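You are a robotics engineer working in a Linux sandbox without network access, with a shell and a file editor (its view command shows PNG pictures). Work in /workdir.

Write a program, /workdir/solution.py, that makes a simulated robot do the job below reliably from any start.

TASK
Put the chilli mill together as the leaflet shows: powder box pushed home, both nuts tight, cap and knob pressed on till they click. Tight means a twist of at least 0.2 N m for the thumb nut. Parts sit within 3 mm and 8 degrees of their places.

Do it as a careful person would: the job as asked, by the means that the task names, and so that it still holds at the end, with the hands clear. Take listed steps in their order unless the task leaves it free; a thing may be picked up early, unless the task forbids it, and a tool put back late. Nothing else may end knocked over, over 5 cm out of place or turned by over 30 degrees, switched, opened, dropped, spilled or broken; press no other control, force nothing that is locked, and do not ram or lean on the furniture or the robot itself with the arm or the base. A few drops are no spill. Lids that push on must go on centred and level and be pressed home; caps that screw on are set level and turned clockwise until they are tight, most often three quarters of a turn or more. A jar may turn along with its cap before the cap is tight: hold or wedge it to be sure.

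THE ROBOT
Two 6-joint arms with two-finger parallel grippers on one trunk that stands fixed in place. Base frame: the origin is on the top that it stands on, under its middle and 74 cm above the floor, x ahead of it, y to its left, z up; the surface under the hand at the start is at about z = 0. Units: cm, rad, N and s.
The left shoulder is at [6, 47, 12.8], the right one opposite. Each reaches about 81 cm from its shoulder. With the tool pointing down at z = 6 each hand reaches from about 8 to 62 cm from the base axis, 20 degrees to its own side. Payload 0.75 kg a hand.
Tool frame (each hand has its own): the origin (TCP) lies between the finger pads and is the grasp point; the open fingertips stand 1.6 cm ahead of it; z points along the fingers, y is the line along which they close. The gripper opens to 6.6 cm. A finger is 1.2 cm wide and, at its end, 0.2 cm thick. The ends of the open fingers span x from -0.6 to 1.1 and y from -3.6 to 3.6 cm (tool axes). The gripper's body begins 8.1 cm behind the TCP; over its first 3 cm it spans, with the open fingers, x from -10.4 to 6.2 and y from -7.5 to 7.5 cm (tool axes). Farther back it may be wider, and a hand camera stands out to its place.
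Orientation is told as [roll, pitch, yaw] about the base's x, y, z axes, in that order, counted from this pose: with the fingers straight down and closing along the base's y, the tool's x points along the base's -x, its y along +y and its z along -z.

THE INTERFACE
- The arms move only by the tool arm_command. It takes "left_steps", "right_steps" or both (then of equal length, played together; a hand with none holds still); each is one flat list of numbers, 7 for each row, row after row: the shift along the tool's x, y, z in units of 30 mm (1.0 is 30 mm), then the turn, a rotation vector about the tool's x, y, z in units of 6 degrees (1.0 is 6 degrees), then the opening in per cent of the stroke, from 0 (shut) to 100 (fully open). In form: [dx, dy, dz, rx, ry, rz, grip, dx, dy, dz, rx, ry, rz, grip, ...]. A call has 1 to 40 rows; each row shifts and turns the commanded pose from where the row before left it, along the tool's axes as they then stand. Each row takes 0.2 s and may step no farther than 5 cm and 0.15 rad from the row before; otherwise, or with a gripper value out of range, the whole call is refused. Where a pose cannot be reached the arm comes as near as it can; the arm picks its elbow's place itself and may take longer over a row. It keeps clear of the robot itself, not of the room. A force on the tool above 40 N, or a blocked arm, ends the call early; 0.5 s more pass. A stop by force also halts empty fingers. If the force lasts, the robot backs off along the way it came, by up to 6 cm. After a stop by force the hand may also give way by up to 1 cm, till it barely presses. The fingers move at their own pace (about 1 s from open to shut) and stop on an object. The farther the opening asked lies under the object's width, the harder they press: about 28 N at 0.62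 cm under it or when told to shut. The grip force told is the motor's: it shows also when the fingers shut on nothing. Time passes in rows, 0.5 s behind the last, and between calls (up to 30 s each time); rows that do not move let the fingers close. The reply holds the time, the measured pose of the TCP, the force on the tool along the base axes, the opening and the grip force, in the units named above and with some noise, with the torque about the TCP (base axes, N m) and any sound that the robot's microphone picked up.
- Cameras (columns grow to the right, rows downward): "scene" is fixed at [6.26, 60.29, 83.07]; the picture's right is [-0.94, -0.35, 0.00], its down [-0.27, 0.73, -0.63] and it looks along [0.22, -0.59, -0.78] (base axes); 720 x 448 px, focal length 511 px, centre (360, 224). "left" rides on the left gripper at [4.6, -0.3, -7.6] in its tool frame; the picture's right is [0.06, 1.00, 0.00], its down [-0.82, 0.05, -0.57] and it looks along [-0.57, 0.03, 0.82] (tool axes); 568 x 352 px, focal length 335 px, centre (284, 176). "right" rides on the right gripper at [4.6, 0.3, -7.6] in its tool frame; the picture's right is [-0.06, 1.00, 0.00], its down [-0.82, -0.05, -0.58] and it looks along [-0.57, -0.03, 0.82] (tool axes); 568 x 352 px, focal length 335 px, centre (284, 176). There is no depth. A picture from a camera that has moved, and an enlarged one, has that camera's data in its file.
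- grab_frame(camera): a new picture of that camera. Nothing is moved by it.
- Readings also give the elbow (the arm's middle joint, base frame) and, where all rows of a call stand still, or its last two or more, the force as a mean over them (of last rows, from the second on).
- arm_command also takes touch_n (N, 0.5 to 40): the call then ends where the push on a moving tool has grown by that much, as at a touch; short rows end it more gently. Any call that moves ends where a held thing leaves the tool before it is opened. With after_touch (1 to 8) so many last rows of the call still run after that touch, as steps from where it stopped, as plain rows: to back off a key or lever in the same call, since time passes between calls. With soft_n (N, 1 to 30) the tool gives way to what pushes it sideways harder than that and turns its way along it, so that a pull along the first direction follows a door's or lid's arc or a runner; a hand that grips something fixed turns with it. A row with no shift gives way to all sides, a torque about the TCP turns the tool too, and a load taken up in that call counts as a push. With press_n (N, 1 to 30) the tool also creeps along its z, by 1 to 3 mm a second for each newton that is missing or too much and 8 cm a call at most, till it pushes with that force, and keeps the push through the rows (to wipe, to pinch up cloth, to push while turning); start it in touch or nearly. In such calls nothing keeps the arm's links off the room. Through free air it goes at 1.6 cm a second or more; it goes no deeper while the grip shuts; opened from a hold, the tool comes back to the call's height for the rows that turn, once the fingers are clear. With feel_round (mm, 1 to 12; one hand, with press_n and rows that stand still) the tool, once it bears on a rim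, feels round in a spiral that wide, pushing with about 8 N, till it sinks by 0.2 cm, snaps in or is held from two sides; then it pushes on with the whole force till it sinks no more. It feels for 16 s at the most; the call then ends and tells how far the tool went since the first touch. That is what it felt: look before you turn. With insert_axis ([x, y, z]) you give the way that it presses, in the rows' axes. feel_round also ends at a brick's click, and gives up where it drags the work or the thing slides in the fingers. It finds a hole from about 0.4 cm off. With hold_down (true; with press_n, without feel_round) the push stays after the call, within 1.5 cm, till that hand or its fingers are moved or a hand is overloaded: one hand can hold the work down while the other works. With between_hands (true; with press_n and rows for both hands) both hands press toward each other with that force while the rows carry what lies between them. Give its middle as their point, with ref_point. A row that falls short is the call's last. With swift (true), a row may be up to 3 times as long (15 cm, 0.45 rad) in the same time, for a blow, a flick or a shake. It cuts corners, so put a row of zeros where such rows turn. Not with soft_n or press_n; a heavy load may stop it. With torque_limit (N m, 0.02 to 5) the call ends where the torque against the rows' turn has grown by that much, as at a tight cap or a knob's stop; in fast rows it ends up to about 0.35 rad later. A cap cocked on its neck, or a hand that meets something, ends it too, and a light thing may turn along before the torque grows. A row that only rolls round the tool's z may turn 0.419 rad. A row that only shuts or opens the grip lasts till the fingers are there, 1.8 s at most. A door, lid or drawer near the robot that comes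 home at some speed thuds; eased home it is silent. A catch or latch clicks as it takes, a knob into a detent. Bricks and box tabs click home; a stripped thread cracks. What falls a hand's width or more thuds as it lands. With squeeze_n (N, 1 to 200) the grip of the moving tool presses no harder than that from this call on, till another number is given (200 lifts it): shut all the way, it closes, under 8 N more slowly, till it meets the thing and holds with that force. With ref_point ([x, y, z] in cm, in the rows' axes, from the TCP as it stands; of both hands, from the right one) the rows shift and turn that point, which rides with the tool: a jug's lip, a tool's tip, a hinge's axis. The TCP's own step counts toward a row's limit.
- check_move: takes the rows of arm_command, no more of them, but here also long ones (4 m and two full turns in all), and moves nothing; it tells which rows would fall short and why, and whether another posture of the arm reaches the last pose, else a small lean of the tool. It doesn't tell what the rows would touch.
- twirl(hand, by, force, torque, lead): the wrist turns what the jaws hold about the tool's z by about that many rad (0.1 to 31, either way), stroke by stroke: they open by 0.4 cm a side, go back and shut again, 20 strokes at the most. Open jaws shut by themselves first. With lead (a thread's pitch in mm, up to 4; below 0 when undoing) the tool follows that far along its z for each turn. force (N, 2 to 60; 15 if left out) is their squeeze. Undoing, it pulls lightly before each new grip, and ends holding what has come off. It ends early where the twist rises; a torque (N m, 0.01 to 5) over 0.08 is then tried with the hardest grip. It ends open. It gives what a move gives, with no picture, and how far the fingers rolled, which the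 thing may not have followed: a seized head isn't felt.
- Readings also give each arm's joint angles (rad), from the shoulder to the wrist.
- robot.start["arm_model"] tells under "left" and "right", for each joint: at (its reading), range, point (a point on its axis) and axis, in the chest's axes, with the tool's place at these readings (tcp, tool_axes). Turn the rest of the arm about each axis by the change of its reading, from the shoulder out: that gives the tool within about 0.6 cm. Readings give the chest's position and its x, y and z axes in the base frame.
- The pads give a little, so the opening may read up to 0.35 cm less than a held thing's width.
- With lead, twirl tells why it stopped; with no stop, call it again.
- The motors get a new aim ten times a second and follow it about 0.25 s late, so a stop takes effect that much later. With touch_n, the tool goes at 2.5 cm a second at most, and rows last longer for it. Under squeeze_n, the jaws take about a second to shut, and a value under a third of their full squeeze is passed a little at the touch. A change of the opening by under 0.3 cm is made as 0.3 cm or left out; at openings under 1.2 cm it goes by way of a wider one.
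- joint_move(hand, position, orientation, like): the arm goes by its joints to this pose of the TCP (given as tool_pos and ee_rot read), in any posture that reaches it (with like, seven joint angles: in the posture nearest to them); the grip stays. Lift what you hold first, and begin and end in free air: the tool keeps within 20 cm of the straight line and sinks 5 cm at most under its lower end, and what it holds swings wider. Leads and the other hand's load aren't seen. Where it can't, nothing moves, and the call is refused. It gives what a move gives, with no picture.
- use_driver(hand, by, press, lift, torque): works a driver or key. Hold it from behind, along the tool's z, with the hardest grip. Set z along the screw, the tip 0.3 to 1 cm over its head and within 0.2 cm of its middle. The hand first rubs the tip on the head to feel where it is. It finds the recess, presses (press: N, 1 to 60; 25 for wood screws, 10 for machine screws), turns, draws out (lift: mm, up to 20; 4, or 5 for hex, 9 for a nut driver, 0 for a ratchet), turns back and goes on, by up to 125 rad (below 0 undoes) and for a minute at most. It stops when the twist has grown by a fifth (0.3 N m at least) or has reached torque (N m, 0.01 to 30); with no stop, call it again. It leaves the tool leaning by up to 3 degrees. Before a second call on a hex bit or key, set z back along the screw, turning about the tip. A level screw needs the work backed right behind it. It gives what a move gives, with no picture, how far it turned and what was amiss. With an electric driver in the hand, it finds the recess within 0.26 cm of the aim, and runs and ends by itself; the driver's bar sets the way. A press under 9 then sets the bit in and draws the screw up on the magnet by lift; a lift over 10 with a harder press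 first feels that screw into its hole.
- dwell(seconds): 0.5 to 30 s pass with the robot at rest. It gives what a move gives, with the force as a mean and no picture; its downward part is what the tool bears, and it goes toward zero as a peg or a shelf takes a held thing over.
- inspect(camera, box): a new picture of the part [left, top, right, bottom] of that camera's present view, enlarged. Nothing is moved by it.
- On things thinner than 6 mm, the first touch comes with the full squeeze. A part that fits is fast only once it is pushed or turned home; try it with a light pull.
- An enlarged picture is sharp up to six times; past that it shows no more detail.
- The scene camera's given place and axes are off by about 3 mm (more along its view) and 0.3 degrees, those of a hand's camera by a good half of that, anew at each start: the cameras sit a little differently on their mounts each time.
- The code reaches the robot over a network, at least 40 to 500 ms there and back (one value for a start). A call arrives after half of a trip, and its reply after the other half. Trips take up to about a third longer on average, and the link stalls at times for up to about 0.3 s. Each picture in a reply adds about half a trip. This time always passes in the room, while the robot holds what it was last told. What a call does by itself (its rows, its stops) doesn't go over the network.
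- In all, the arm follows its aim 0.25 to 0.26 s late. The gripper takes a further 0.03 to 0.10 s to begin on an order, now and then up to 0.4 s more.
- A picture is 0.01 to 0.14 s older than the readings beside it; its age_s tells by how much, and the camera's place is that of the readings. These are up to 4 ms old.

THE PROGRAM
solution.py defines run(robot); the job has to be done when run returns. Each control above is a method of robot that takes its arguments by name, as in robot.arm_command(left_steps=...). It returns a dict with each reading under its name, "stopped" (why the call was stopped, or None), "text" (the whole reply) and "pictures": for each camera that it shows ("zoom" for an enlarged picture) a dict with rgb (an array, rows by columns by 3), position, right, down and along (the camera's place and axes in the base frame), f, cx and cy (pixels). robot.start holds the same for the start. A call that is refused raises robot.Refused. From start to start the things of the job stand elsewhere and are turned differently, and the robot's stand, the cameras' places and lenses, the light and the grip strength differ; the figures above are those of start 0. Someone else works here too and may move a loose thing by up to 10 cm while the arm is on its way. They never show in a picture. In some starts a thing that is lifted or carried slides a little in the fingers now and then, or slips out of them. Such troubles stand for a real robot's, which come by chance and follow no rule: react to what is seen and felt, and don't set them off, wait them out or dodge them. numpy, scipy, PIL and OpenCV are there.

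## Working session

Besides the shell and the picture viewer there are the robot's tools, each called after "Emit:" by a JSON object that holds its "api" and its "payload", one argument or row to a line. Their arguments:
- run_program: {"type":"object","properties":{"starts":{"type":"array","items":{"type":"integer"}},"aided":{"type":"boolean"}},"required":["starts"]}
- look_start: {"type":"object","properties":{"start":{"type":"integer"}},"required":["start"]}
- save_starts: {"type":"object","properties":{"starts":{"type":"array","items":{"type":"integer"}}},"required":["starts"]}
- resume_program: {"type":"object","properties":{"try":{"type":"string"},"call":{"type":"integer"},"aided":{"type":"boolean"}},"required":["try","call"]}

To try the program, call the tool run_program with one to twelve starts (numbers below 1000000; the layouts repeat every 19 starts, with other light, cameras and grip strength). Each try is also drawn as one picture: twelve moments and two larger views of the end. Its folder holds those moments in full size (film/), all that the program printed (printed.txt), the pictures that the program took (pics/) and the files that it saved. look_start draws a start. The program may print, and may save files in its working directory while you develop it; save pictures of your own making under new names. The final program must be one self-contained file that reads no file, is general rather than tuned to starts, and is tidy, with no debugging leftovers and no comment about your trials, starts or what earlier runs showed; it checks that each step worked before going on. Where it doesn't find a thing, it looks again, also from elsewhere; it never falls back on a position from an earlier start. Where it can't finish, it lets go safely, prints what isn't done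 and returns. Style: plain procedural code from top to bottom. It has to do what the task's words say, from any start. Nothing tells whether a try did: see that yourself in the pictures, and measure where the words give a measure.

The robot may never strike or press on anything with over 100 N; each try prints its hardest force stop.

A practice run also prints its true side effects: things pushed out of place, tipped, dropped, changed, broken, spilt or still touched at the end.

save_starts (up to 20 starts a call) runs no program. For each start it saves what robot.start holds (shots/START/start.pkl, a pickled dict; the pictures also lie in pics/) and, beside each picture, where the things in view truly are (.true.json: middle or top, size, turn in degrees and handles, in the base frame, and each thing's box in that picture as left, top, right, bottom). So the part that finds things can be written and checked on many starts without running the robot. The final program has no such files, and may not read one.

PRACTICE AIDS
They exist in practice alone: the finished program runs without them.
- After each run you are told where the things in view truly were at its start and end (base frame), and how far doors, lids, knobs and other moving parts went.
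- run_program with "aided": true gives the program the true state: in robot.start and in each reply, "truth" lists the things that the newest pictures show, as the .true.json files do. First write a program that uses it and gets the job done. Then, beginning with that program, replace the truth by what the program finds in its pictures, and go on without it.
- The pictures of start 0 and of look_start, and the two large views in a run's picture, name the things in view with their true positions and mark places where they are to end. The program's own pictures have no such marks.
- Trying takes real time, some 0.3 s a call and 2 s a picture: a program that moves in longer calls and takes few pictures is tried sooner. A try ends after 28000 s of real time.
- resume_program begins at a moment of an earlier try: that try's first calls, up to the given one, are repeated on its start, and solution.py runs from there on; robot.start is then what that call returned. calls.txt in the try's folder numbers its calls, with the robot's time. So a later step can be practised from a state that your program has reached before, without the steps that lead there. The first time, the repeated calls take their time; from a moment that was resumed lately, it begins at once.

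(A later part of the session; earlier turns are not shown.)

```bash
cd /workdir; ls; wc -l src/*.py dev/*.py; cat build.sh; cat src/00_head.py src/10_geometry.py src/20_shapes.py
```

```text
__pycache__
build.sh
dev
pics
runs
shots
solution.py
src
start0
     5 src/00_head.py
    82 src/10_geometry.py
   109 src/20_shapes.py
   329 src/30_vision.py
   240 src/40_arms.py
    99 src/50_calib.py
   224 src/60_finding.py
   108 src/65_mill.py
   147 src/70_taking.py
   105 src/75_fitting.py
    13 dev/an1.py
    25 dev/an2.py
    27 dev/an3.py
    11 dev/an4.py
    19 dev/basic.py
   107 dev/edges0.py
   108 dev/hooks.py
    28 dev/kin.py
    47 dev/lib0.py
    17 dev/m2.py
    27 dev/m_mill.py
    34 dev/m_parts.py
    20 dev/meas.py
    12 dev/mont.py
     7 dev/ov.py
    26 dev/s1.py
    28 dev/s2.py
    25 dev/s3.py
    14 dev/s4.py
     9 dev/s5.py
    45 dev/src.py
    15 dev/t1.py
    13 dev/t2.py
    14 dev/t3.py
     6 dev/v1.py
  2145 total
#!/bin/bash
# usage: build.sh [dev files...]   (no arguments: the clean program)
cd /workdir
cat src/*.py > solution.py
if [ $# -gt 0 ]; then cat dev/hooks.py >> solution.py; for f in "$@"; do cat dev/$f >> solution.py; done; fi
python3 -m py_compile solution.py && wc -l solution.py
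import cv2
import numpy as np
from scipy.interpolate import CubicSpline
from scipy.spatial.transform import Rotation

# ---------------------------------------------------------------- geometry

UP = np.array([0.0, 0.0, 1.0])


def turn(vector):
    return Rotation.from_rotvec(vector).as_matrix()


def turn_of(matrix):
    return Rotation.from_matrix(matrix).as_rotvec()


def frame(origin=(0, 0, 0), axes=None, yaw=0.0):
    pose = np.eye(4)
    pose[:3, :3] = turn(yaw * UP) if axes is None else axes
    pose[:3, 3] = origin
    return pose


def inverse(pose):
    return frame(-pose[:3, :3].T @ pose[:3, 3], pose[:3, :3].T)


def carry(pose, points):
    return np.asarray(points, float) @ pose[:3, :3].T + pose[:3, 3]


def shifted(pose, shift):
    return frame(shift) @ pose


def twisted(pose, twist):
    """The pose shifted by twist[:3] and turned about its own origin by twist[3:]."""
    return frame(pose[:3, 3] + twist[:3], turn(twist[3:]) @ pose[:3, :3])


def twist_between(first, second):
    return np.r_[second[:3, 3] - first[:3, 3], turn_of(second[:3, :3] @ first[:3, :3].T)]


def yaw_of(pose):
    return np.arctan2(pose[1, 0] - pose[0, 1], pose[0, 0] + pose[1, 1])


def tilt_of(pose):
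    return np.arccos(np.clip(abs(pose[2, 2]), 0, 1))


def wrap(angle, period=2 * np.pi):
    return (angle + period / 2) % period - period / 2


def heading(angle):
    return np.array([np.cos(angle), np.sin(angle), 0.0])


def unit(vector):
    return vector / (np.linalg.norm(vector, axis=-1, keepdims=True) + 1e-12)


def cross_matrix(v):
    return np.array([[0, -v[2], v[1]], [v[2], 0, -v[0]], [-v[1], v[0], 0]])


def square_up(axes):
    u, _, v = np.linalg.svd(axes)
    return u @ v


def lever(arm):
    """Maps a twist about one point to the same motion told about a point `arm` farther on."""
    matrix = np.eye(6)
    matrix[:3, 3:] = -cross_matrix(arm)
    return matrix


def spread(shift, angle):
    """Covariance of a twist from its standard deviations, one or three for each half."""
    return np.diag(np.r_[np.broadcast_to(shift, 3), np.broadcast_to(angle, 3)] ** 2.0)


# ---------------------------------------------------------------- the parts, in cm, each in its own frame

# Tints: the least step in lightness, redness and yellowness that a material makes against plain ground.
STEEL = (0, 0, 0)
RED = (0, 0.5, 0)
BRASS = (0, 0, 0.4)
WOOD = (0, 0.2, 0)
BLACK = (-0.4, 0, 0)
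CREAM = (0.3, 0, 0)


def block(low, high, tint, weight=1.0, foot=True):
    corners = np.array([low, high], float)
    return {"corners": corners, "place": np.eye(4), "middle": corners.mean(0), "tint": tint, "weight": weight, "foot": foot}


def lathe(profile, rims, tint, at=(0, 0), weight=1.0, smooth=False):
    """A turned solid: (radius, height) points up its outside and down its inside; `rims` are the sharp ones."""
    profile = np.array(profile, float)
    solid = {"profile": profile, "rims": list(rims), "place": frame((*at, 0)), "middle": profile[:, 1].mean() * UP,
             "tint": tint, "weight": weight}
    if smooth:
        outside = profile[:profile[:, 1].argmax() + 1]
        length = np.r_[0, np.cumsum(np.linalg.norm(np.diff(outside, axis=0), axis=1))]
        solid["curve"] = CubicSpline(length, outside)(np.linspace(0, length[-1], 400))
    return solid


def circle(radius, height, at=(0, 0), weight=1.0):
    return lathe([(radius, height)], [0], STEEL, at, weight)


def placed(shape, pose):
    return [dict(solid, place=pose @ solid["place"]) for solid in shape]


POST_X, POST_TOP, PLATE_TOP, FACE_Y, TRAY_FLOOR = 5.6, 13.85, 8.6, -5.5, 0.4
PIN_X = 7.0

SHAPES = {
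    "mill": [block((-7.5, -6.5, 0.4), (7.5, 6.5, 1.6), RED, 0.15),
             block((-6.6, -5.5, 1.6), (6.6, 5.5, 7.8), WOOD, 0.4),
             block((-6.9, -5.8, 7.8), (6.9, 5.8, PLATE_TOP), RED),
             circle(2.15, PLATE_TOP + 0.01)]
            + [lathe([(0.65, PLATE_TOP), (0.65, POST_TOP), (0.28, POST_TOP), (0.28, 15.7), (0, 15.7)], [0, 1], STEEL, (x, 0))
               for x in (-POST_X, POST_X)],
    "tray": [block((-14, -15.5, 0.0), (14, 15.5, 1.2), CREAM)],
    "box": [block((-3.6, -3.6, 0), (3.6, 5.8, 0.4), WOOD, 0.0),
            block((-3.6, -3.6, 0), (-3.2, 5.8, 3.5), WOOD),
            block((3.2, -3.6, 0), (3.6, 5.8, 3.5), WOOD),
            block((-3.6, 5.4, 0), (3.6, 5.8, 3.5), WOOD),
            block((-3.6, -3.6, 0), (3.6, -3.15, 3.5), WOOD, 0.3),
            block((-4.2, -4.2, 0), (4.2, -3.55, 3.97), (-0.3, 0.2, 0)),
            *placed([lathe([(0.48, 0), (0.48, 0.8), (0.89, 0.9), (0.89, 1.75), (0.7, 1.95), (0, 1.95)], [3, 4], BRASS)],
                    frame((0, -4.2, 2.05), turn([np.pi / 2, 0, 0])))],
    "spindle": [lathe([(0.4, 0), (0.4, 1.6)], [], STEEL, weight=0.0),
                lathe([(0, 1.6), (1.42, 1.6), (1.3, 2.3), (0.62, 3.7), (0, 3.7)], [1], BLACK),
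                lathe([(0.45, 3.7), (0.45, 10.4), (0, 10.4)], [0, 1], STEEL),
                block((-0.31, -0.31, 10.4), (0.31, 0.31, 12.0), STEEL),
                lathe([(0.29, 12.0), (0.29, 13.3), (0.2, 13.4), (0, 13.4)], [1], STEEL)],
    "ring": [lathe([(2.1, 0), (2.1, 2.1), (1.57, 2.1), (1.6, 0)], [0, 1, 2, 3], BLACK)],
    "hopper": [lathe([(2.5, 0), (2.5, 1.2), (2.95, 1.8), (3.46, 2.4), (3.81, 3.2), (4.05, 4.0), (4.25, 4.8), (4.05, 4.8),
                      (3.6, 3.2), (3.2, 2.4), (2.2, 1.3), (2.2, 0)], [0, 6, 7], BRASS)],
    "bar": [block((-6.7, -1.2, 0), (6.7, 1.2, 0.7), RED), circle(0.49, 0.71)]
           + [circle(0.35, 0.71, (x, 0)) for x in (-POST_X, POST_X)],
    "nut": [lathe([(0.7, 0), (0.7, 0.4), (1.3, 0.4), (1.3, 1.35), (1.25, 1.4), (0.32, 1.4), (0.32, 0)], [2, 3, 5], BRASS)],
    "spacer": [lathe([(0.95, 0), (0.95, 1.95), (0.5, 1.95)], [0, 1], STEEL),
               lathe([(0.5, 1.95), (0.5, 0), (0, 0)], [0], BLACK)],
    "crank": [block((-1.1, -1, 0), (1.1, 1, 1.55), BLACK),
              block((1.1, -1, 0.1), (8.0, 1, 0.68), BLACK),
              block((-0.34, -0.34, 1.55), (0.34, 0.34, 1.56), BLACK, 0.6),
              lathe([(0.35, 0.68), (0.35, 2.62), (0.27, 2.7), (0, 2.7)], [1], STEEL, (PIN_X, 0))],
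    "cap": [lathe([(0.9, 0), (0.9, 0.7), (0.9, 1.3), (0.8, 1.7), (0.5, 1.9), (0, 2.0)], [0], STEEL, smooth=True)],
    "knob": [lathe([(0.93, 0), (0.85, 0.5), (0.91, 1), (1.07, 1.5), (1.25, 2), (1.34, 2.5), (1.23, 3), (0.85, 3.37), (0, 3.5)],
                   [0], WOOD, smooth=True)],
}
SHAPES["stand"] = [block((-2.5, -2.5, -0.4), (2.5, 2.5, 1.6), WOOD)] + SHAPES["spindle"]

# Paints: bounds on lightness, redness and yellowness, counted from the tray's, and the share of a part that has them.
RED_PAINT = ((-9, 0.45, -0.2), (9, 9, 0.3), 0.4)
BRASS_PAINT = ((-9, 0.05, 0.45), (9, 0.8, 9), 0.5)
WOOD_PAINT = ((-9, 0.12, 0.08), (9, 0.45, 0.45), 0.6)
PAINTS = {
    "mill": RED_PAINT, "bar": RED_PAINT, "hopper": BRASS_PAINT, "nut": BRASS_PAINT,
    "box": WOOD_PAINT, "stand": WOOD_PAINT, "knob": WOOD_PAINT,
    "tray": ((-0.6, -0.1, -0.1), (0.6, 0.1, 0.1), 0.5),
    "spindle": ((-9, -0.14, -0.2), (9, 0.14, 0.12), 0.4),
    "ring": ((-1.4, -0.14, -0.2), (-0.3, 0.08, 0.03), 0.6),
    "spacer": ((-0.45, -0.1, -0.08), (0.6, 0.08, 0.08), 0.5),
    "crank": ((-9, -0.14, -0.2), (-0.65, 0.12, 0.1), 0.6),
    "cap": ((-0.2, -0.18, -0.3), (9, 0.03, -0.055), 0.1),
}

# Where each part belongs, in the mill's frame: its front is -y and the crank points to the back.
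SEATS = {
    "box": frame((0, FACE_Y + 3.6, 1.6)),
    "spindle": frame((0, 0, 6.2)),
    "ring": frame((0, 0, 7.8)),
    "hopper": frame((0, 0, PLATE_TOP)),
    "bar": frame((0, 0, POST_TOP)),
    "first nut": frame((-POST_X, 0, POST_TOP + 0.7)),
    "second nut": frame((POST_X, 0, POST_TOP + 0.7)),
    "spacer": frame((0, 0, POST_TOP + 0.7)),
    "crank": frame((0, 0, 16.6), yaw=np.pi / 2),
    "cap": frame((0, 0, 18.15)),
    "knob": frame((0, PIN_X, 17.3)),
}
```

```bash
cd /workdir; cat src/30_vision.py src/40_arms.py
```

```text
# ---------------------------------------------------------------- fitting shapes to pictures

def make_view(picture, camera):
    """A picture prepared for fitting; `camera` is its true pose as far as it is known."""
    rgb = cv2.GaussianBlur(picture["rgb"].astype(np.float32), (0, 0), 0.8)
    log = np.log(rgb + 14.0)
    red, green, blue = log[..., 0], log[..., 1], log[..., 2]
    tones = np.dstack([(red + green + blue) / 3, 1.3 * (red - green), green - blue])
    grain = np.median(np.abs(tones[2:] - tones[:-2]).reshape(-1, 3), axis=0)
    return {"rgb": picture["rgb"], "tones": tones, "camera": camera, "f": picture["f"],
            "centre": np.array([picture["cx"], picture["cy"]]),
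            "scale": (0.012 + 2.0 * grain).astype(np.float32),
            "covered": np.zeros(rgb.shape[:2], np.uint8), "maps": {}}


def project(view, points):
    seen = carry(inverse(view["camera"]), points)
    return view["centre"] + view["f"] * seen[..., :2] / np.maximum(seen[..., 2:], 0.5)


def rays(view, pixels):
    flat = (np.asarray(pixels, float) - view["centre"]) / view["f"]
    return unit(np.concatenate([flat, np.ones(flat.shape[:-1] + (1,))], -1) @ view["camera"][:3, :3].T)


def on_level(view, pixels, height):
    eye, ray = view["camera"][:3, 3], rays(view, pixels)
    return eye + ray * (height - eye[2]) / np.minimum(ray[..., 2:], -0.02)


def sample(image, pixels):
    at = (pixels - 0.5).astype(np.float32)
    return cv2.remap(image, at[..., 0], at[..., 1], cv2.INTER_LINEAR, borderMode=cv2.BORDER_REPLICATE)


def in_sight(view, pixels, margin=3):
    height, width = view["covered"].shape
    inside = np.all((pixels > margin) & (pixels < [width - margin, height - margin]), axis=-1)
    at = np.clip(pixels, 0, [width - 1, height - 1]).astype(int)
    return inside & (view["covered"][at[..., 1], at[..., 0]] == 0)


def first_hit(solids, origin, directions):
    """For each ray from `origin`: how far it gets, and the index of the solid that stops it."""
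    far = np.full(len(directions), np.inf)
    which = np.full(len(directions), -1)
    with np.errstate(all="ignore"):
        for index, solid in enumerate(solids):
            eye, ways = carry(inverse(solid["place"]), origin), directions @ solid["place"][:3, :3]
            if "corners" in solid:
                a, b = (solid["corners"][0] - eye) / ways, (solid["corners"][1] - eye) / ways
                enter, leave = np.minimum(a, b).max(1), np.maximum(a, b).min(1)
                reach = np.where((leave > enter) & (enter > 0), enter, np.inf)
            elif len(solid["profile"]) > 1:
                (r0, z0), (r1, z1) = solid["profile"][:-1].T[:, :, None], solid["profile"][1:].T[:, :, None]
                t = (z0 - eye[2]) / ways[:, 2]
                radius = np.hypot(eye[0] + t * ways[:, 0], eye[1] + t * ways[:, 1])
                flat = (z0 == z1) & (t > 0) & (radius > np.minimum(r0, r1)) & (radius < np.maximum(r0, r1))
                reach = np.where(flat, t, np.inf).min(0)
                slope = (r1 - r0) / (z1 - z0)
                here, growth = r0 + slope * (eye[2] - z0), slope * ways[:, 2]
                a = ways[:, 0] ** 2 + ways[:, 1] ** 2 - growth ** 2
                b = ways[:, :2] @ eye[:2] - here * growth
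                root = np.sqrt(b * b - a * (eye[:2] @ eye[:2] - here ** 2))
                for t in ((-b - root) / a, (-b + root) / a):
                    z = eye[2] + t * ways[:, 2]
                    wall = (t > 0) & (z > np.minimum(z0, z1)) & (z < np.maximum(z0, z1))
                    reach = np.minimum(reach, np.where(wall, t, np.inf).min(0))
            else:
                continue
            which = np.where(reach < far, index, which)
            far = np.minimum(far, reach)
    return far, which


def edges_of(solid, eye, step):
    """Points on a solid's sharp edges and on its outline as seen from `eye`, with their tangents."""
    points, tangents = [np.zeros((0, 3))], [np.zeros((0, 3))]
    eye = carry(inverse(solid["place"]), eye)

    def line(a, b):
        count = max(1, int(round(np.linalg.norm(b - a) / step)))
        points.append(a + (np.arange(count)[:, None] + 0.5) / count * (b - a))
        tangents.append(np.tile(unit(b - a), (count, 1)))

    if "corners" in solid:
        corners = solid["corners"]
        for axis in range(3):
            for u, v in ((0, 0), (0, 1), (1, 0), (1, 1)):
                pick = np.roll([0, u, v], axis)
                a = corners[pick, [0, 1, 2]]
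                b = a.copy()
                b[axis] = corners[1, axis]
                if solid["foot"] or axis == 2 or pick[2] == 1:
                    line(a, b)
    else:
        for radius, z in solid["profile"][solid["rims"]]:
            angles = np.linspace(0, 2 * np.pi, max(12, int(2 * np.pi * radius / step)), endpoint=False)
            out = np.stack([np.cos(angles), np.sin(angles), 0 * angles], 1)
            points.append(radius * out + z * UP)
            tangents.append(np.cross(UP, out))
        distance, bearing = np.hypot(eye[0], eye[1]) + 1e-9, np.arctan2(eye[1], eye[0])
        curve = solid.get("curve", solid["profile"])
        low, high = curve[:-1], curve[1:]
        rise = np.maximum(high[:, 1] - low[:, 1], 1e-9)
        cosine = (low[:, 0] + (high[:, 0] - low[:, 0]) / rise * (eye[2] - low[:, 1])) / distance
        shown = (rise > 1e-6) & (np.abs(cosine) < 1)
        for side in (-1, 1):
            angles = bearing + side * np.arccos(cosine[shown])
            out = np.stack([np.cos(angles), np.sin(angles), 0 * angles], 1)
            ends = [end[shown, :1] * out + end[shown, 1:] * UP for end in (low, high)]
            if "curve" in solid:
                way = np.cumsum(np.linalg.norm(np.diff(ends[0], axis=0, prepend=ends[0][:1]), axis=1))
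                spaced = np.unique(way // step, return_index=True)[1]
                points.append(ends[0][spaced])
                tangents.append(unit(np.cross(np.cross(np.cross(UP, out), ends[1] - ends[0]), ends[0] - eye))[spaced])
            else:
                for a, b in zip(*ends):
                    line(a, b)
    return carry(solid["place"], np.vstack(points)), np.vstack(tangents) @ solid["place"][:3, :3].T


def visible_edges(view, shape, pose, others=(), gap=6.0, framed=True):
    """The shape's edge points that the view should show, some `gap` pixels apart."""
    eye = view["camera"][:3, 3]
    near = carry(inverse(pose), eye)
    points, tangents, weights = [], [], []
    for solid in shape:
        if solid["weight"] > 0:
            p, t = edges_of(solid, near, gap * np.linalg.norm(near - carry(solid["place"], solid["middle"])) / view["f"])
            points.append(p)
            tangents.append(t)
            weights.append(np.full(len(p), solid["weight"]))
    points, tangents, weights = carry(pose, np.vstack(points)), np.vstack(tangents) @ pose[:3, :3].T, np.concatenate(weights)
    pixels = project(view, points)
    along = project(view, points + 0.01 * tangents) - pixels
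    distance = np.linalg.norm(points - eye, axis=1)
    weights = weights * np.clip(np.linalg.norm(along, axis=1) * distance / (0.01 * view["f"]), 0, 1)
    keep = (in_sight(view, pixels) | (not framed)) & ((points - eye) @ view["camera"][:3, 2] > 2.0)
    points, pixels, distance, weights = points[keep], pixels[keep], distance[keep], weights[keep]
    normals = unit(along[keep])[:, ::-1] * [1, -1]
    sides = [rays(view, pixels + side * normals) for side in (-1.2, 1.2)]
    far, which = zip(*[first_hit(shape, near, way @ pose[:3, :3]) for way in sides])
    keep = np.maximum(*far) > distance - 0.15 - 5 * distance / view["f"]
    for other, place in others:
        for way in sides:
            keep &= first_hit(other, carry(inverse(place), eye), way @ place[:3, :3])[0] > distance - 0.3
    tints = np.array([solid["tint"] for solid in shape] + [STEEL], float)
    contrast = tints[which[1]] - tints[which[0]]
    weights = weights * np.where((which[0] == which[1]) & np.isclose(far[0], far[1], atol=0.5), 0.6, 1.0)
    return {"points": points[keep], "pixels": pixels[keep], "normals": normals[keep],
            "weights": weights[keep], "contrast": contrast[keep]}


def pixel_motion(view, points, origin):
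    """How each point's pixel moves with a twist about `origin`."""
    axes = view["camera"][:3, :3]
    seen = (points - view["camera"][:3, 3]) @ axes
    by_shift = (axes.T[None, :2] - (seen[:, :2] / seen[:, 2:])[:, :, None] * axes[:, 2]) * (view["f"] / seen[:, 2])[:, None, None]
    return np.concatenate([by_shift, np.cross((points - origin)[:, None], by_shift)], 2)


def edge_maps(view, blur):
    """Edge strength for eight directions, and each tone's slope, both widened by `blur` pixels."""
    if blur not in view["maps"]:
        shrink = max(1, blur // 2)
        tones = view["tones"] / view["scale"]
        tones = cv2.resize(tones, None, fx=1 / min(shrink, 2), fy=1 / min(shrink, 2), interpolation=cv2.INTER_AREA)
        gx, gy = cv2.Sobel(tones, -1, 1, 0, scale=0.25), cv2.Sobel(tones, -1, 0, 1, scale=0.25)
        xx, xy, yy = (gx * gx).sum(2), (gx * gy).sum(2), (gy * gy).sum(2)
        free = cv2.resize(view["covered"], xx.shape[::-1], interpolation=cv2.INTER_NEAREST) == 0
        size = (view["covered"].shape[1] // shrink, view["covered"].shape[0] // shrink)
        strength = []
        for angle in np.arange(8) * np.pi / 8:
            c, s = float(np.cos(angle)), float(np.sin(angle))
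            power = np.maximum((c * c - 3 * s * s) * xx + 8 * c * s * xy + (s * s - 3 * c * c) * yy, 0)
            layer = cv2.resize(free * power / (power + 6), size, interpolation=cv2.INTER_AREA)
            layer = cv2.GaussianBlur(layer, (0, 0), 0.6 * blur / shrink)
            strength.append((layer - cv2.GaussianBlur(layer, (0, 0), 2.5 * blur / shrink + 2)) * (0.8 + 0.4 * blur))
        soft = cv2.GaussianBlur(cv2.resize(view["tones"], size, interpolation=cv2.INTER_AREA), (0, 0), 0.7 * blur / shrink)
        slopes = [cv2.Sobel(soft, -1, dx, 1 - dx, scale=0.3 * blur / shrink) for dx in (1, 0)]
        view["maps"][blur] = (np.array(strength), slopes, shrink)
    return view["maps"][blur]


def match(view, edges, pixels, blur):
    """How well the edges fit the picture if they lie at `pixels` (one row per trial)."""
    strength, slopes, shrink = edge_maps(view, blur)
    column = np.clip((pixels[..., 0] / shrink).astype(int), 0, strength.shape[2] - 1)
    row = np.clip((pixels[..., 1] / shrink).astype(int), 0, strength.shape[1] - 1)
    normals = edges["normals"]
    direction = np.round(np.arctan2(normals[:, 1], normals[:, 0]) * 8 / np.pi).astype(int) % 8
    score = np.minimum(strength[direction, row, column], 1.0)
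    for tone in range(3):
        told = np.flatnonzero(edges["contrast"][:, tone])
        at = row[:, told], column[:, told], tone
        step = slopes[0][at] * normals[told, 0] + slopes[1][at] * normals[told, 1]
        score[:, told] += np.clip(step / edges["contrast"][told, tone], -0.5, 1.0)
    return np.where(in_sight(view, pixels), score, 0.15) @ edges["weights"] / (edges["weights"].sum() + 1e-9)


def search(views, shape, pose, doubt, others):
    """The best pose within the doubt, by drawing ever narrower clouds of trials."""
    random = np.random.default_rng(0)
    guess, cloud, precision = pose, doubt, np.linalg.inv(doubt)
    for stage in range(9):
        if stage % 3 == 0:
            shown = [(view, visible_edges(view, shape, pose, others(view), gap=9.0)) for view in views]
            shown = [(view, {key: value[::len(value) // 220 + 1] for key, value in edges.items()}, pose)
                     for view, edges in shown if len(edges["points"]) >= 8]
        twists = random.normal(size=(2500 if stage == 0 else 700, 6)) @ np.linalg.cholesky(cloud).T * 1.2
        away = twists + twist_between(guess, pose)
        score, widest = -0.006 * np.einsum("ni,ij,nj->n", away, precision, away), 0.0
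        for view, edges, then in shown:
            points = carry(pose @ inverse(then), edges["points"])
            motion = pixel_motion(view, points, pose[:3, 3])
            sway = np.sqrt(np.einsum("nij,jk,nik->", motion, cloud, motion) / len(motion))
            moved = pose[:3, 3] + twists[:, None, :3] + (points - pose[:3, 3]) @ turn(twists[:, 3:]).transpose(0, 2, 1)
            score += match(view, edges, project(view, moved), 8 if sway > 22 else 4 if sway > 7 else 2) / len(shown)
            widest = max(widest, sway)
        if widest < 1.2:
            break
        best = twists[np.argsort(-score)[:20]]
        share = np.linspace(2, 0.2, 20)[:, None] / 22
        mean = (share * best).sum(0)
        cloud = 0.9 * (best - mean).T @ (share * (best - mean)) + 0.08 * cloud
        pose = twisted(pose, mean)
    return pose


def snap(view, edges, reach):
    """For each edge point: how far along its normal the picture's edge lies, and how clear it is."""
    offsets = np.arange(-reach - 1.5, reach + 1.6, 0.5)
    normals = edges["normals"]
    lines = edges["pixels"][:, None] + offsets[:, None] * normals[:, None]
    across = normals[:, None, ::-1] * [1, -1]
    profile = sum(sample(view["tones"], lines + side * across) for side in (-2.0, 0.0, 2.0)) / 3
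    step = (profile[:, 4:] - profile[:, :-4]) / view["scale"]
    size = np.linalg.norm(step, axis=2)
    offsets = offsets[2:-2]
    agrees = np.einsum("nkt,nt->nk", step, unit(edges["contrast"])) / (size + 1e-6)
    clear = size ** 2 / (size ** 2 + 5.0) * np.where(agrees < -0.3, 0.3, 1.0)
    peak = (size[:, 1:-1] >= size[:, 2:]) & (size[:, 1:-1] > size[:, :-2])
    merit = peak * (clear * (1 + 0.1 * np.log1p(size)) * np.exp(-0.8 * (offsets / reach) ** 2))[:, 1:-1]
    each, best = np.arange(len(size)), merit.argmax(1) + 1
    a, b, c = size[each, best - 1], size[each, best], size[each, best + 1]
    return offsets[best] + 0.25 * (a - c) / np.minimum(a - 2 * b + c, -1e-6), clear[each, best] * (merit.max(1) > 0)


def fit(views, shape, guess, doubt, others=lambda view: ()):
    """Fit a shape's pose to the edges in the views; tells the pose, its doubt and the share of edges found."""
    pose = search(views, shape, guess, doubt, others)
    precision = np.linalg.inv(doubt)
    for reach in (5, 4, 3, 2, 2):
        rows, misses, clear, weights = [], [], [], []
        for view in views:
            edges = visible_edges(view, shape, pose, others(view))
            if len(edges["points"]):
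                miss, seen = snap(view, edges, reach)
                rows.append(np.einsum("ni,nij->nj", edges["normals"], pixel_motion(view, edges["points"], pose[:3, 3])))
                misses.append(miss)
                clear.append(seen)
                weights.append(edges["weights"])
        if sum(len(miss) for miss in misses) < 8:
            return {"pose": guess, "doubt": doubt, "share": 0.0, "count": 0}
        rows, misses, clear, weights = np.vstack(rows), np.concatenate(misses), np.concatenate(clear), np.concatenate(weights)
        twist = np.zeros(6)
        for _ in range(4):
            trust = weights * clear / (1 + ((misses - rows @ twist) / (0.3 * reach)) ** 2) ** 2
            normal = rows.T @ (trust[:, None] * rows) + precision
            twist = np.linalg.solve(normal, rows.T @ (trust * misses) - precision @ twist_between(guess, pose))
        pose = twisted(pose, twist)
    found = weights * clear * (np.abs(misses - rows @ twist) < 1.0)
    return {"pose": pose, "doubt": np.linalg.inv(normal), "share": found.sum() / weights.sum(), "count": found.sum()}


def painted(view, paint):
    """The pixels whose tones, counted from the tray's, lie within the paint's bounds."""
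    tones = view["tones"] - view["white"]
    return np.all((tones > paint[0]) & (tones < paint[1]), axis=2) & (view["covered"] == 0)


def scan(view, shape, paint, stance, yaws, allowed, count):
    """The likeliest poses of a shape, turned from its stance by one of the yaws, wherever it is allowed."""
    outline = carry(stance, np.vstack([edges_of(solid, 30 * np.ones(3), 0.5)[0] for solid in shape]))
    middle, size = (outline.min(0) + outline.max(0)) / 2, np.ptp(outline[:, :2], axis=0).min()
    across = size * view["f"] / (view["camera"][2, 3] - middle[2])
    blur = 8 if across > 75 else 4 if across > 26 else 2
    height, width = view["covered"].shape
    pixels = np.mgrid[4:width:blur, 4:height:blur].reshape(2, -1).T
    share = cv2.blur(painted(view, paint).astype(np.float32), (int(across) + 1,) * 2)[pixels[:, 1], pixels[:, 0]]
    spots = on_level(view, pixels, middle[2])
    keep = allowed(spots) & (share > 0.3 * paint[2])
    spots, cells = spots[keep], (pixels[keep] // 120) @ [1, 10]
    trials = []
    for cell in np.unique(cells):
        here = spots[cells == cell]
        centre = np.median(here, axis=0)
        for yaw in yaws:
            pose = frame(centre, yaw=yaw) @ frame(-middle) @ stance
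            edges = visible_edges(view, shape, pose, gap=blur + 2.0, framed=False)
            edges = {key: value[::len(edges["points"]) // 90 + 1] for key, value in edges.items()}
            score = match(view, edges, project(view, edges["points"] + (here - centre)[:, None]), blur)
            trials += [(score[at], here[at], yaw, shifted(pose, here[at] - centre)) for at in np.argsort(-score)[:30]]
    best = []
    for trial in sorted(trials, key=lambda trial: -trial[0]):
        if len(best) < count and all(np.linalg.norm(trial[1] - kept[1]) > size / 2 or abs(wrap(trial[2] - kept[2])) > 0.6
                                     for kept in best):
            best.append(trial)
    return [trial[3] for trial in best]


def paint_share(view, shape, paint, pose):
    """How much of the shape's face in the view has its paint, as a share of what it should."""
    outline = visible_edges(view, shape, pose, framed=False)["pixels"]
    if not len(outline):
        return 0.0
    pixels = np.stack(np.meshgrid(*np.linspace(outline.min(0), outline.max(0), 32).T), -1).reshape(-1, 2)
    pixels = pixels[in_sight(view, pixels)]
    inside = first_hit(shape, carry(inverse(pose), view["camera"][:3, 3]), rays(view, pixels) @ pose[:3, :3])[1] >= 0
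    column, row = pixels[inside].astype(int).T
    return min(1.0, painted(view, paint)[row, column].sum() / (paint[2] * inside.sum() + 1))


def likeness(view, shape, pose, others=()):
    edges = visible_edges(view, shape, pose, others, gap=3.0, framed=False)
    return match(view, edges, edges["pixels"][None], 2)[0] if len(edges["points"]) else 0.0


# ---------------------------------------------------------------- the arms

HANDS = ("left", "right")
JOINTS = [0, 1, 3, 4, 5, 6]
STROKE = 6.6                                # widest opening of the fingers
WRIST, REACH = 20.0, 58.8                   # from the wrist to the TCP; from the shoulder to the wrist, kept off straight
FINGERS_DOWN = np.diag([-1.0, 1.0, -1.0])
FRICTION = np.array([2.0, 17.0, 6.0, 3.5, 5.0, 2.5]) / 1000     # how far each joint trails its aim, in rad
FINE = np.array([0.7, 0, 0, 0, 0, 0])                           # how much of that a small correction allows for
RUBBING = np.array([0.8, 0, 0.8, 0.8, 0.8, 0.8])                # and a rub, in which the shoulder keeps bearing down

state = {}


class Trouble(Exception):
    """A step did not work."""


def other(hand):
    return "left" if hand == "right" else "right"


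def set_up(robot):
    state.clear()
    state.update(robot=robot, reading=robot.start, fitted={}, things={}, arms={})
    chest = np.array(robot.start["chest position"])
    for hand in HANDS:
        model = robot.start["arm_model"][hand]
        points = np.array(model["point"])[JOINTS] + chest
        state["arms"][hand] = {
            "zero": np.array(model["at"])[JOINTS], "range": np.array(model["range"])[JOINTS], "points": points,
            "axes": unit(np.array(model["axis"])[JOINTS]), "shoulder": points[1],
            "tool": frame(np.array(model["tcp"]) + chest, square_up(np.array(model["tool_axes"]).T)),
            "lag": np.zeros(6), "opening": STROKE, "held": None,
            "white": np.zeros(3)}
    take_reading(robot.start)
    start_calibration()


def take_reading(reply):
    state["reading"] = reply
    for hand, arm in state["arms"].items():
        axes = Rotation.from_euler("xyz", reply[hand + "_ee_rot"]).as_matrix() @ FINGERS_DOWN
        arm["joints"] = solve(hand, frame(reply[hand + "_tool_pos"], axes), np.array(reply[hand + "_joint angles"])[JOINTS])
        arm["width"] = reply[hand + "_width"]
    return reply


def forward(hand, joints):
    """The tool's pose at these joint angles, and the twist that each joint gives it."""
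    arm = state["arms"][hand]
    pose, axes, points = np.eye(4), [], []
    for axis, point, spin in zip(arm["axes"], arm["points"], turn(arm["axes"] * (joints - arm["zero"])[:, None])):
        axes.append(pose[:3, :3] @ axis)
        points.append(carry(pose, point))
        pose = pose @ frame(point - spin @ point, spin)
    pose = pose @ arm["tool"]
    return pose, np.vstack([np.cross(axes, pose[:3, 3] - np.array(points)).T, np.transpose(axes)])


def solve(hand, goal, joints):
    """The joint angles near the given ones that bring the tool to the goal."""
    joints = np.array(joints, float)
    for _ in range(40):
        pose, motion = forward(hand, joints)
        miss = twist_between(pose, goal)
        if np.abs(miss).max() < 1e-4:
            break
        step = np.linalg.solve(motion.T @ motion + 1e-5 * np.eye(6), motion.T @ miss)
        joints += step * min(1.0, 0.35 / np.abs(step).max())
    return joints


def bearing_from(hand, point):
    away = np.asarray(point)[:2] - state["arms"][hand]["shoulder"][:2]
    return np.arctan2(away[1], away[0])


def stretch(hand, pose):
    return np.linalg.norm(carry(pose, (0, 0, -WRIST)) - state["arms"][hand]["shoulder"])


def posture(hand, goal):
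    """The elbow-up joint angles for a pose, or None where it is out of comfortable reach."""
    arm = state["arms"][hand]
    if not 17 < stretch(hand, goal) < REACH:
        return None
    seed = np.array([arm["axes"][0, 2] * bearing_from(hand, carry(goal, (0, 0, -WRIST))), 0.0, 1.6, 0.0, 1.4, 0.0])
    pose, motion = forward(hand, seed)
    seed[5] = turn_of(goal[:3, :3] @ pose[:3, :3].T) @ motion[3:, 5]
    joints = solve(hand, goal, seed)
    joints[5] = wrap(joints[5])
    inside = np.all((joints > arm["range"][:, 0] + 0.12) & (joints < arm["range"][:, 1] - 0.12))
    reached = np.abs(twist_between(forward(hand, joints)[0], goal)).max() < 0.01
    return joints if inside and reached and abs(joints[3]) < 1.5 and joints[4] > 0.25 else None


def hand_pose(point, yaw, lean=0.0):
    """A tool pose whose camera looks toward `yaw`, with the fingers leaning that way from straight down."""
    return frame(point, turn(yaw * UP) @ turn([0, -lean, 0]) @ FINGERS_DOWN)


def tool(hand):
    """Where the tool truly is, as far as it is known."""
    return forward(hand, state["arms"][hand]["joints"] + joint_offsets(hand))[0]


def joints_for(hand, goal, near):
    """The joint readings at which the tool is truly at the goal."""
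    offsets = joint_offsets(hand)
    return solve(hand, goal, near + offsets) - offsets


def play(hand, path, opening=None, rest=0, allow=1.0, **options):
    """Take the arm through a list of joint readings, aiming past each by what friction holds back."""
    arm = state["arms"][hand]
    arm["opening"] = arm["opening"] if opening is None else opening
    grip = float(np.clip(100 * arm["opening"] / STROKE, 0, 100))
    began, lag = arm["joints"], arm["lag"]
    here, last, rows = forward(hand, began + lag)[0], began, []
    for joints in path:
        moving = np.abs(joints - last) > 0.0008
        lag = lag + moving * allow * (np.sign(joints - last) * FRICTION - lag)
        last = np.where(moving, joints, last)
        there = forward(hand, joints + lag)[0]
        shift, spin = np.split(twist_between(np.eye(4), inverse(here) @ there), 2)
        count = int(max(np.linalg.norm(shift) / 4.9, np.linalg.norm(spin) / 0.148)) + 1
        for index in range(count):
            part = turn(-spin * index / count) @ shift / count
            rows.append([*(part / 3), *(np.degrees(spin) / count / 6), grip])
        here = there
    rows += [[0, 0, 0, 0, 0, 0, grip]] * rest
    for first in range(0, len(rows), 40):
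        steps = [float(value) for row in rows[first:first + 40] for value in row]
        reply = take_reading(state["robot"].arm_command(**{hand + "_steps": steps}, **options))
        if reply["stopped"]:
            break
    if reply["stopped"] or "press_n" in options or "soft_n" in options:
        arm["lag"] = np.zeros(6)
    else:
        trailing = np.clip(last + lag - arm["joints"], -FRICTION, FRICTION)
        arm["lag"] = np.where(np.abs(arm["joints"] - began) > 0.03, lag, trailing)
    return reply


def ease(length, step):
    """Shares of a way that starts and ends gently, with no step much over `step`."""
    count = int(length / step) + 1
    if count < 3:
        return np.arange(1, count + 1) / count
    speeds = np.r_[0.4, 0.8, np.ones(count - 2), 0.7, 0.3]
    return np.cumsum(speeds) / speeds.sum()


def follow(hand, poses, **options):
    path = [state["arms"][hand]["joints"]]
    for pose in poses:
        path.append(joints_for(hand, pose, path[-1]))
    return play(hand, path[1:], **options)


def line(start, goal, step=2.5):
    twist = twist_between(start, goal)
    length = max(np.linalg.norm(twist[:3]), 28 * np.linalg.norm(twist[3:]))
    return [twisted(start, share * twist) for share in ease(length, step)]


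def slide(hand, goal, step=2.5, **options):
    """Move the tool straight to the goal."""
    return follow(hand, line(tool(hand), goal, step), **options)


def creep(hand, goal, point=(0, 0, 0), way=-UP, gaps=(1.0, 0.6, 0.3, 0.0), within=0.05):
    """Close in on the goal along `way` in short steps, each of which takes out what a point of the tool lies aside."""
    for step in range(len(gaps) + 4):
        now = tool(hand)
        miss = carry(goal, point) - carry(now, point)
        aside, spin = miss - (miss @ way) * way, twist_between(now, goal)[3:]
        if step >= len(gaps) and np.linalg.norm(aside) < within and miss @ way < 0.12:
            break
        ahead = max(miss @ way - gaps[min(step, len(gaps) - 1)], 0.0)
        spin = spin * np.clip(1 - 0.006 / (np.linalg.norm(spin) + 1e-9), 0, 1)
        axes = turn(spin) @ now[:3, :3]
        follow(hand, [frame(carry(now, point) + aside + ahead * way - axes @ point, axes)], allow=FINE)


def travel(hand, goal, level, opening=None, step=3.6):
    """Rise to `level`, swing round the shoulder to above the goal, and come down on it."""
    arm = state["arms"][hand]
    start, end = tool(hand), posture(hand, goal)
    if end is None:
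        raise Trouble("the %s arm cannot reach where it has to go" % hand)
    begin = arm["joints"] + joint_offsets(hand)
    bearings = [bearing_from(hand, pose[:3, 3]) for pose in (start, goal)]
    radii = [np.linalg.norm((pose[:3, 3] - arm["shoulder"])[:2]) for pose in (start, goal)]
    heights = [max(level, pose[2, 3]) for pose in (start, goal)]
    way = np.hypot((bearings[1] - bearings[0]) * np.mean(radii), radii[1] - radii[0])
    spin = np.abs(end - begin)[3:].max() + abs(end[0] - begin[0])
    poses = []
    for share in np.linspace(0, 1, int(max(way / 2, spin / 0.08)) + 2):
        point = arm["shoulder"] + np.interp(share, [0, 1], radii) * heading(np.interp(share, [0, 1], bearings))
        point[2] = np.interp(share, [0, 1], heights)
        poses.append(within_reach(hand, frame(point, forward(hand, begin + share * (end - begin))[0][:3, :3])))
    poses = [start] + poses + [goal]
    twists = [twist_between(a, b) for a, b in zip(poses, poses[1:])]
    marks = np.r_[0, np.cumsum([max(np.linalg.norm(t[:3]), 28 * np.linalg.norm(t[3:])) + 1e-6 for t in twists])]
    path = []
    for mark in ease(marks[-1], step) * marks[-1]:
        index = min(np.searchsorted(marks, mark), len(twists)) - 1
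        path.append(twisted(poses[index], twists[index] * (mark - marks[index]) / (marks[index + 1] - marks[index])))
    reply = follow(hand, path, opening=opening)
    if reply["stopped"]:
        raise Trouble("the %s arm was stopped on its way: %s" % (hand, reply["stopped"]))


def set_fingers(hand, opening, **options):
    play(hand, [], opening=opening, rest=1, **options)
    return state["arms"][hand]["width"]


def within_reach(hand, pose):
    """The pose, drawn in toward the shoulder as far as it has to be."""
    while stretch(hand, pose) > REACH - 0.1:
        pose = shifted(pose, -0.3 * heading(bearing_from(hand, pose[:3, 3])))
    return pose


def relax(hand):
    """Give way to whatever pushes on the tool."""
    play(hand, [], rest=5, soft_n=1)


def let_go(hand, opening, away):
    """Open the fingers without a jerk and draw the hand off."""
    relax(hand)
    set_fingers(hand, opening)
    state["arms"][hand]["held"] = None
    slide(hand, within_reach(hand, shifted(tool(hand), away)), step=2.0)
```

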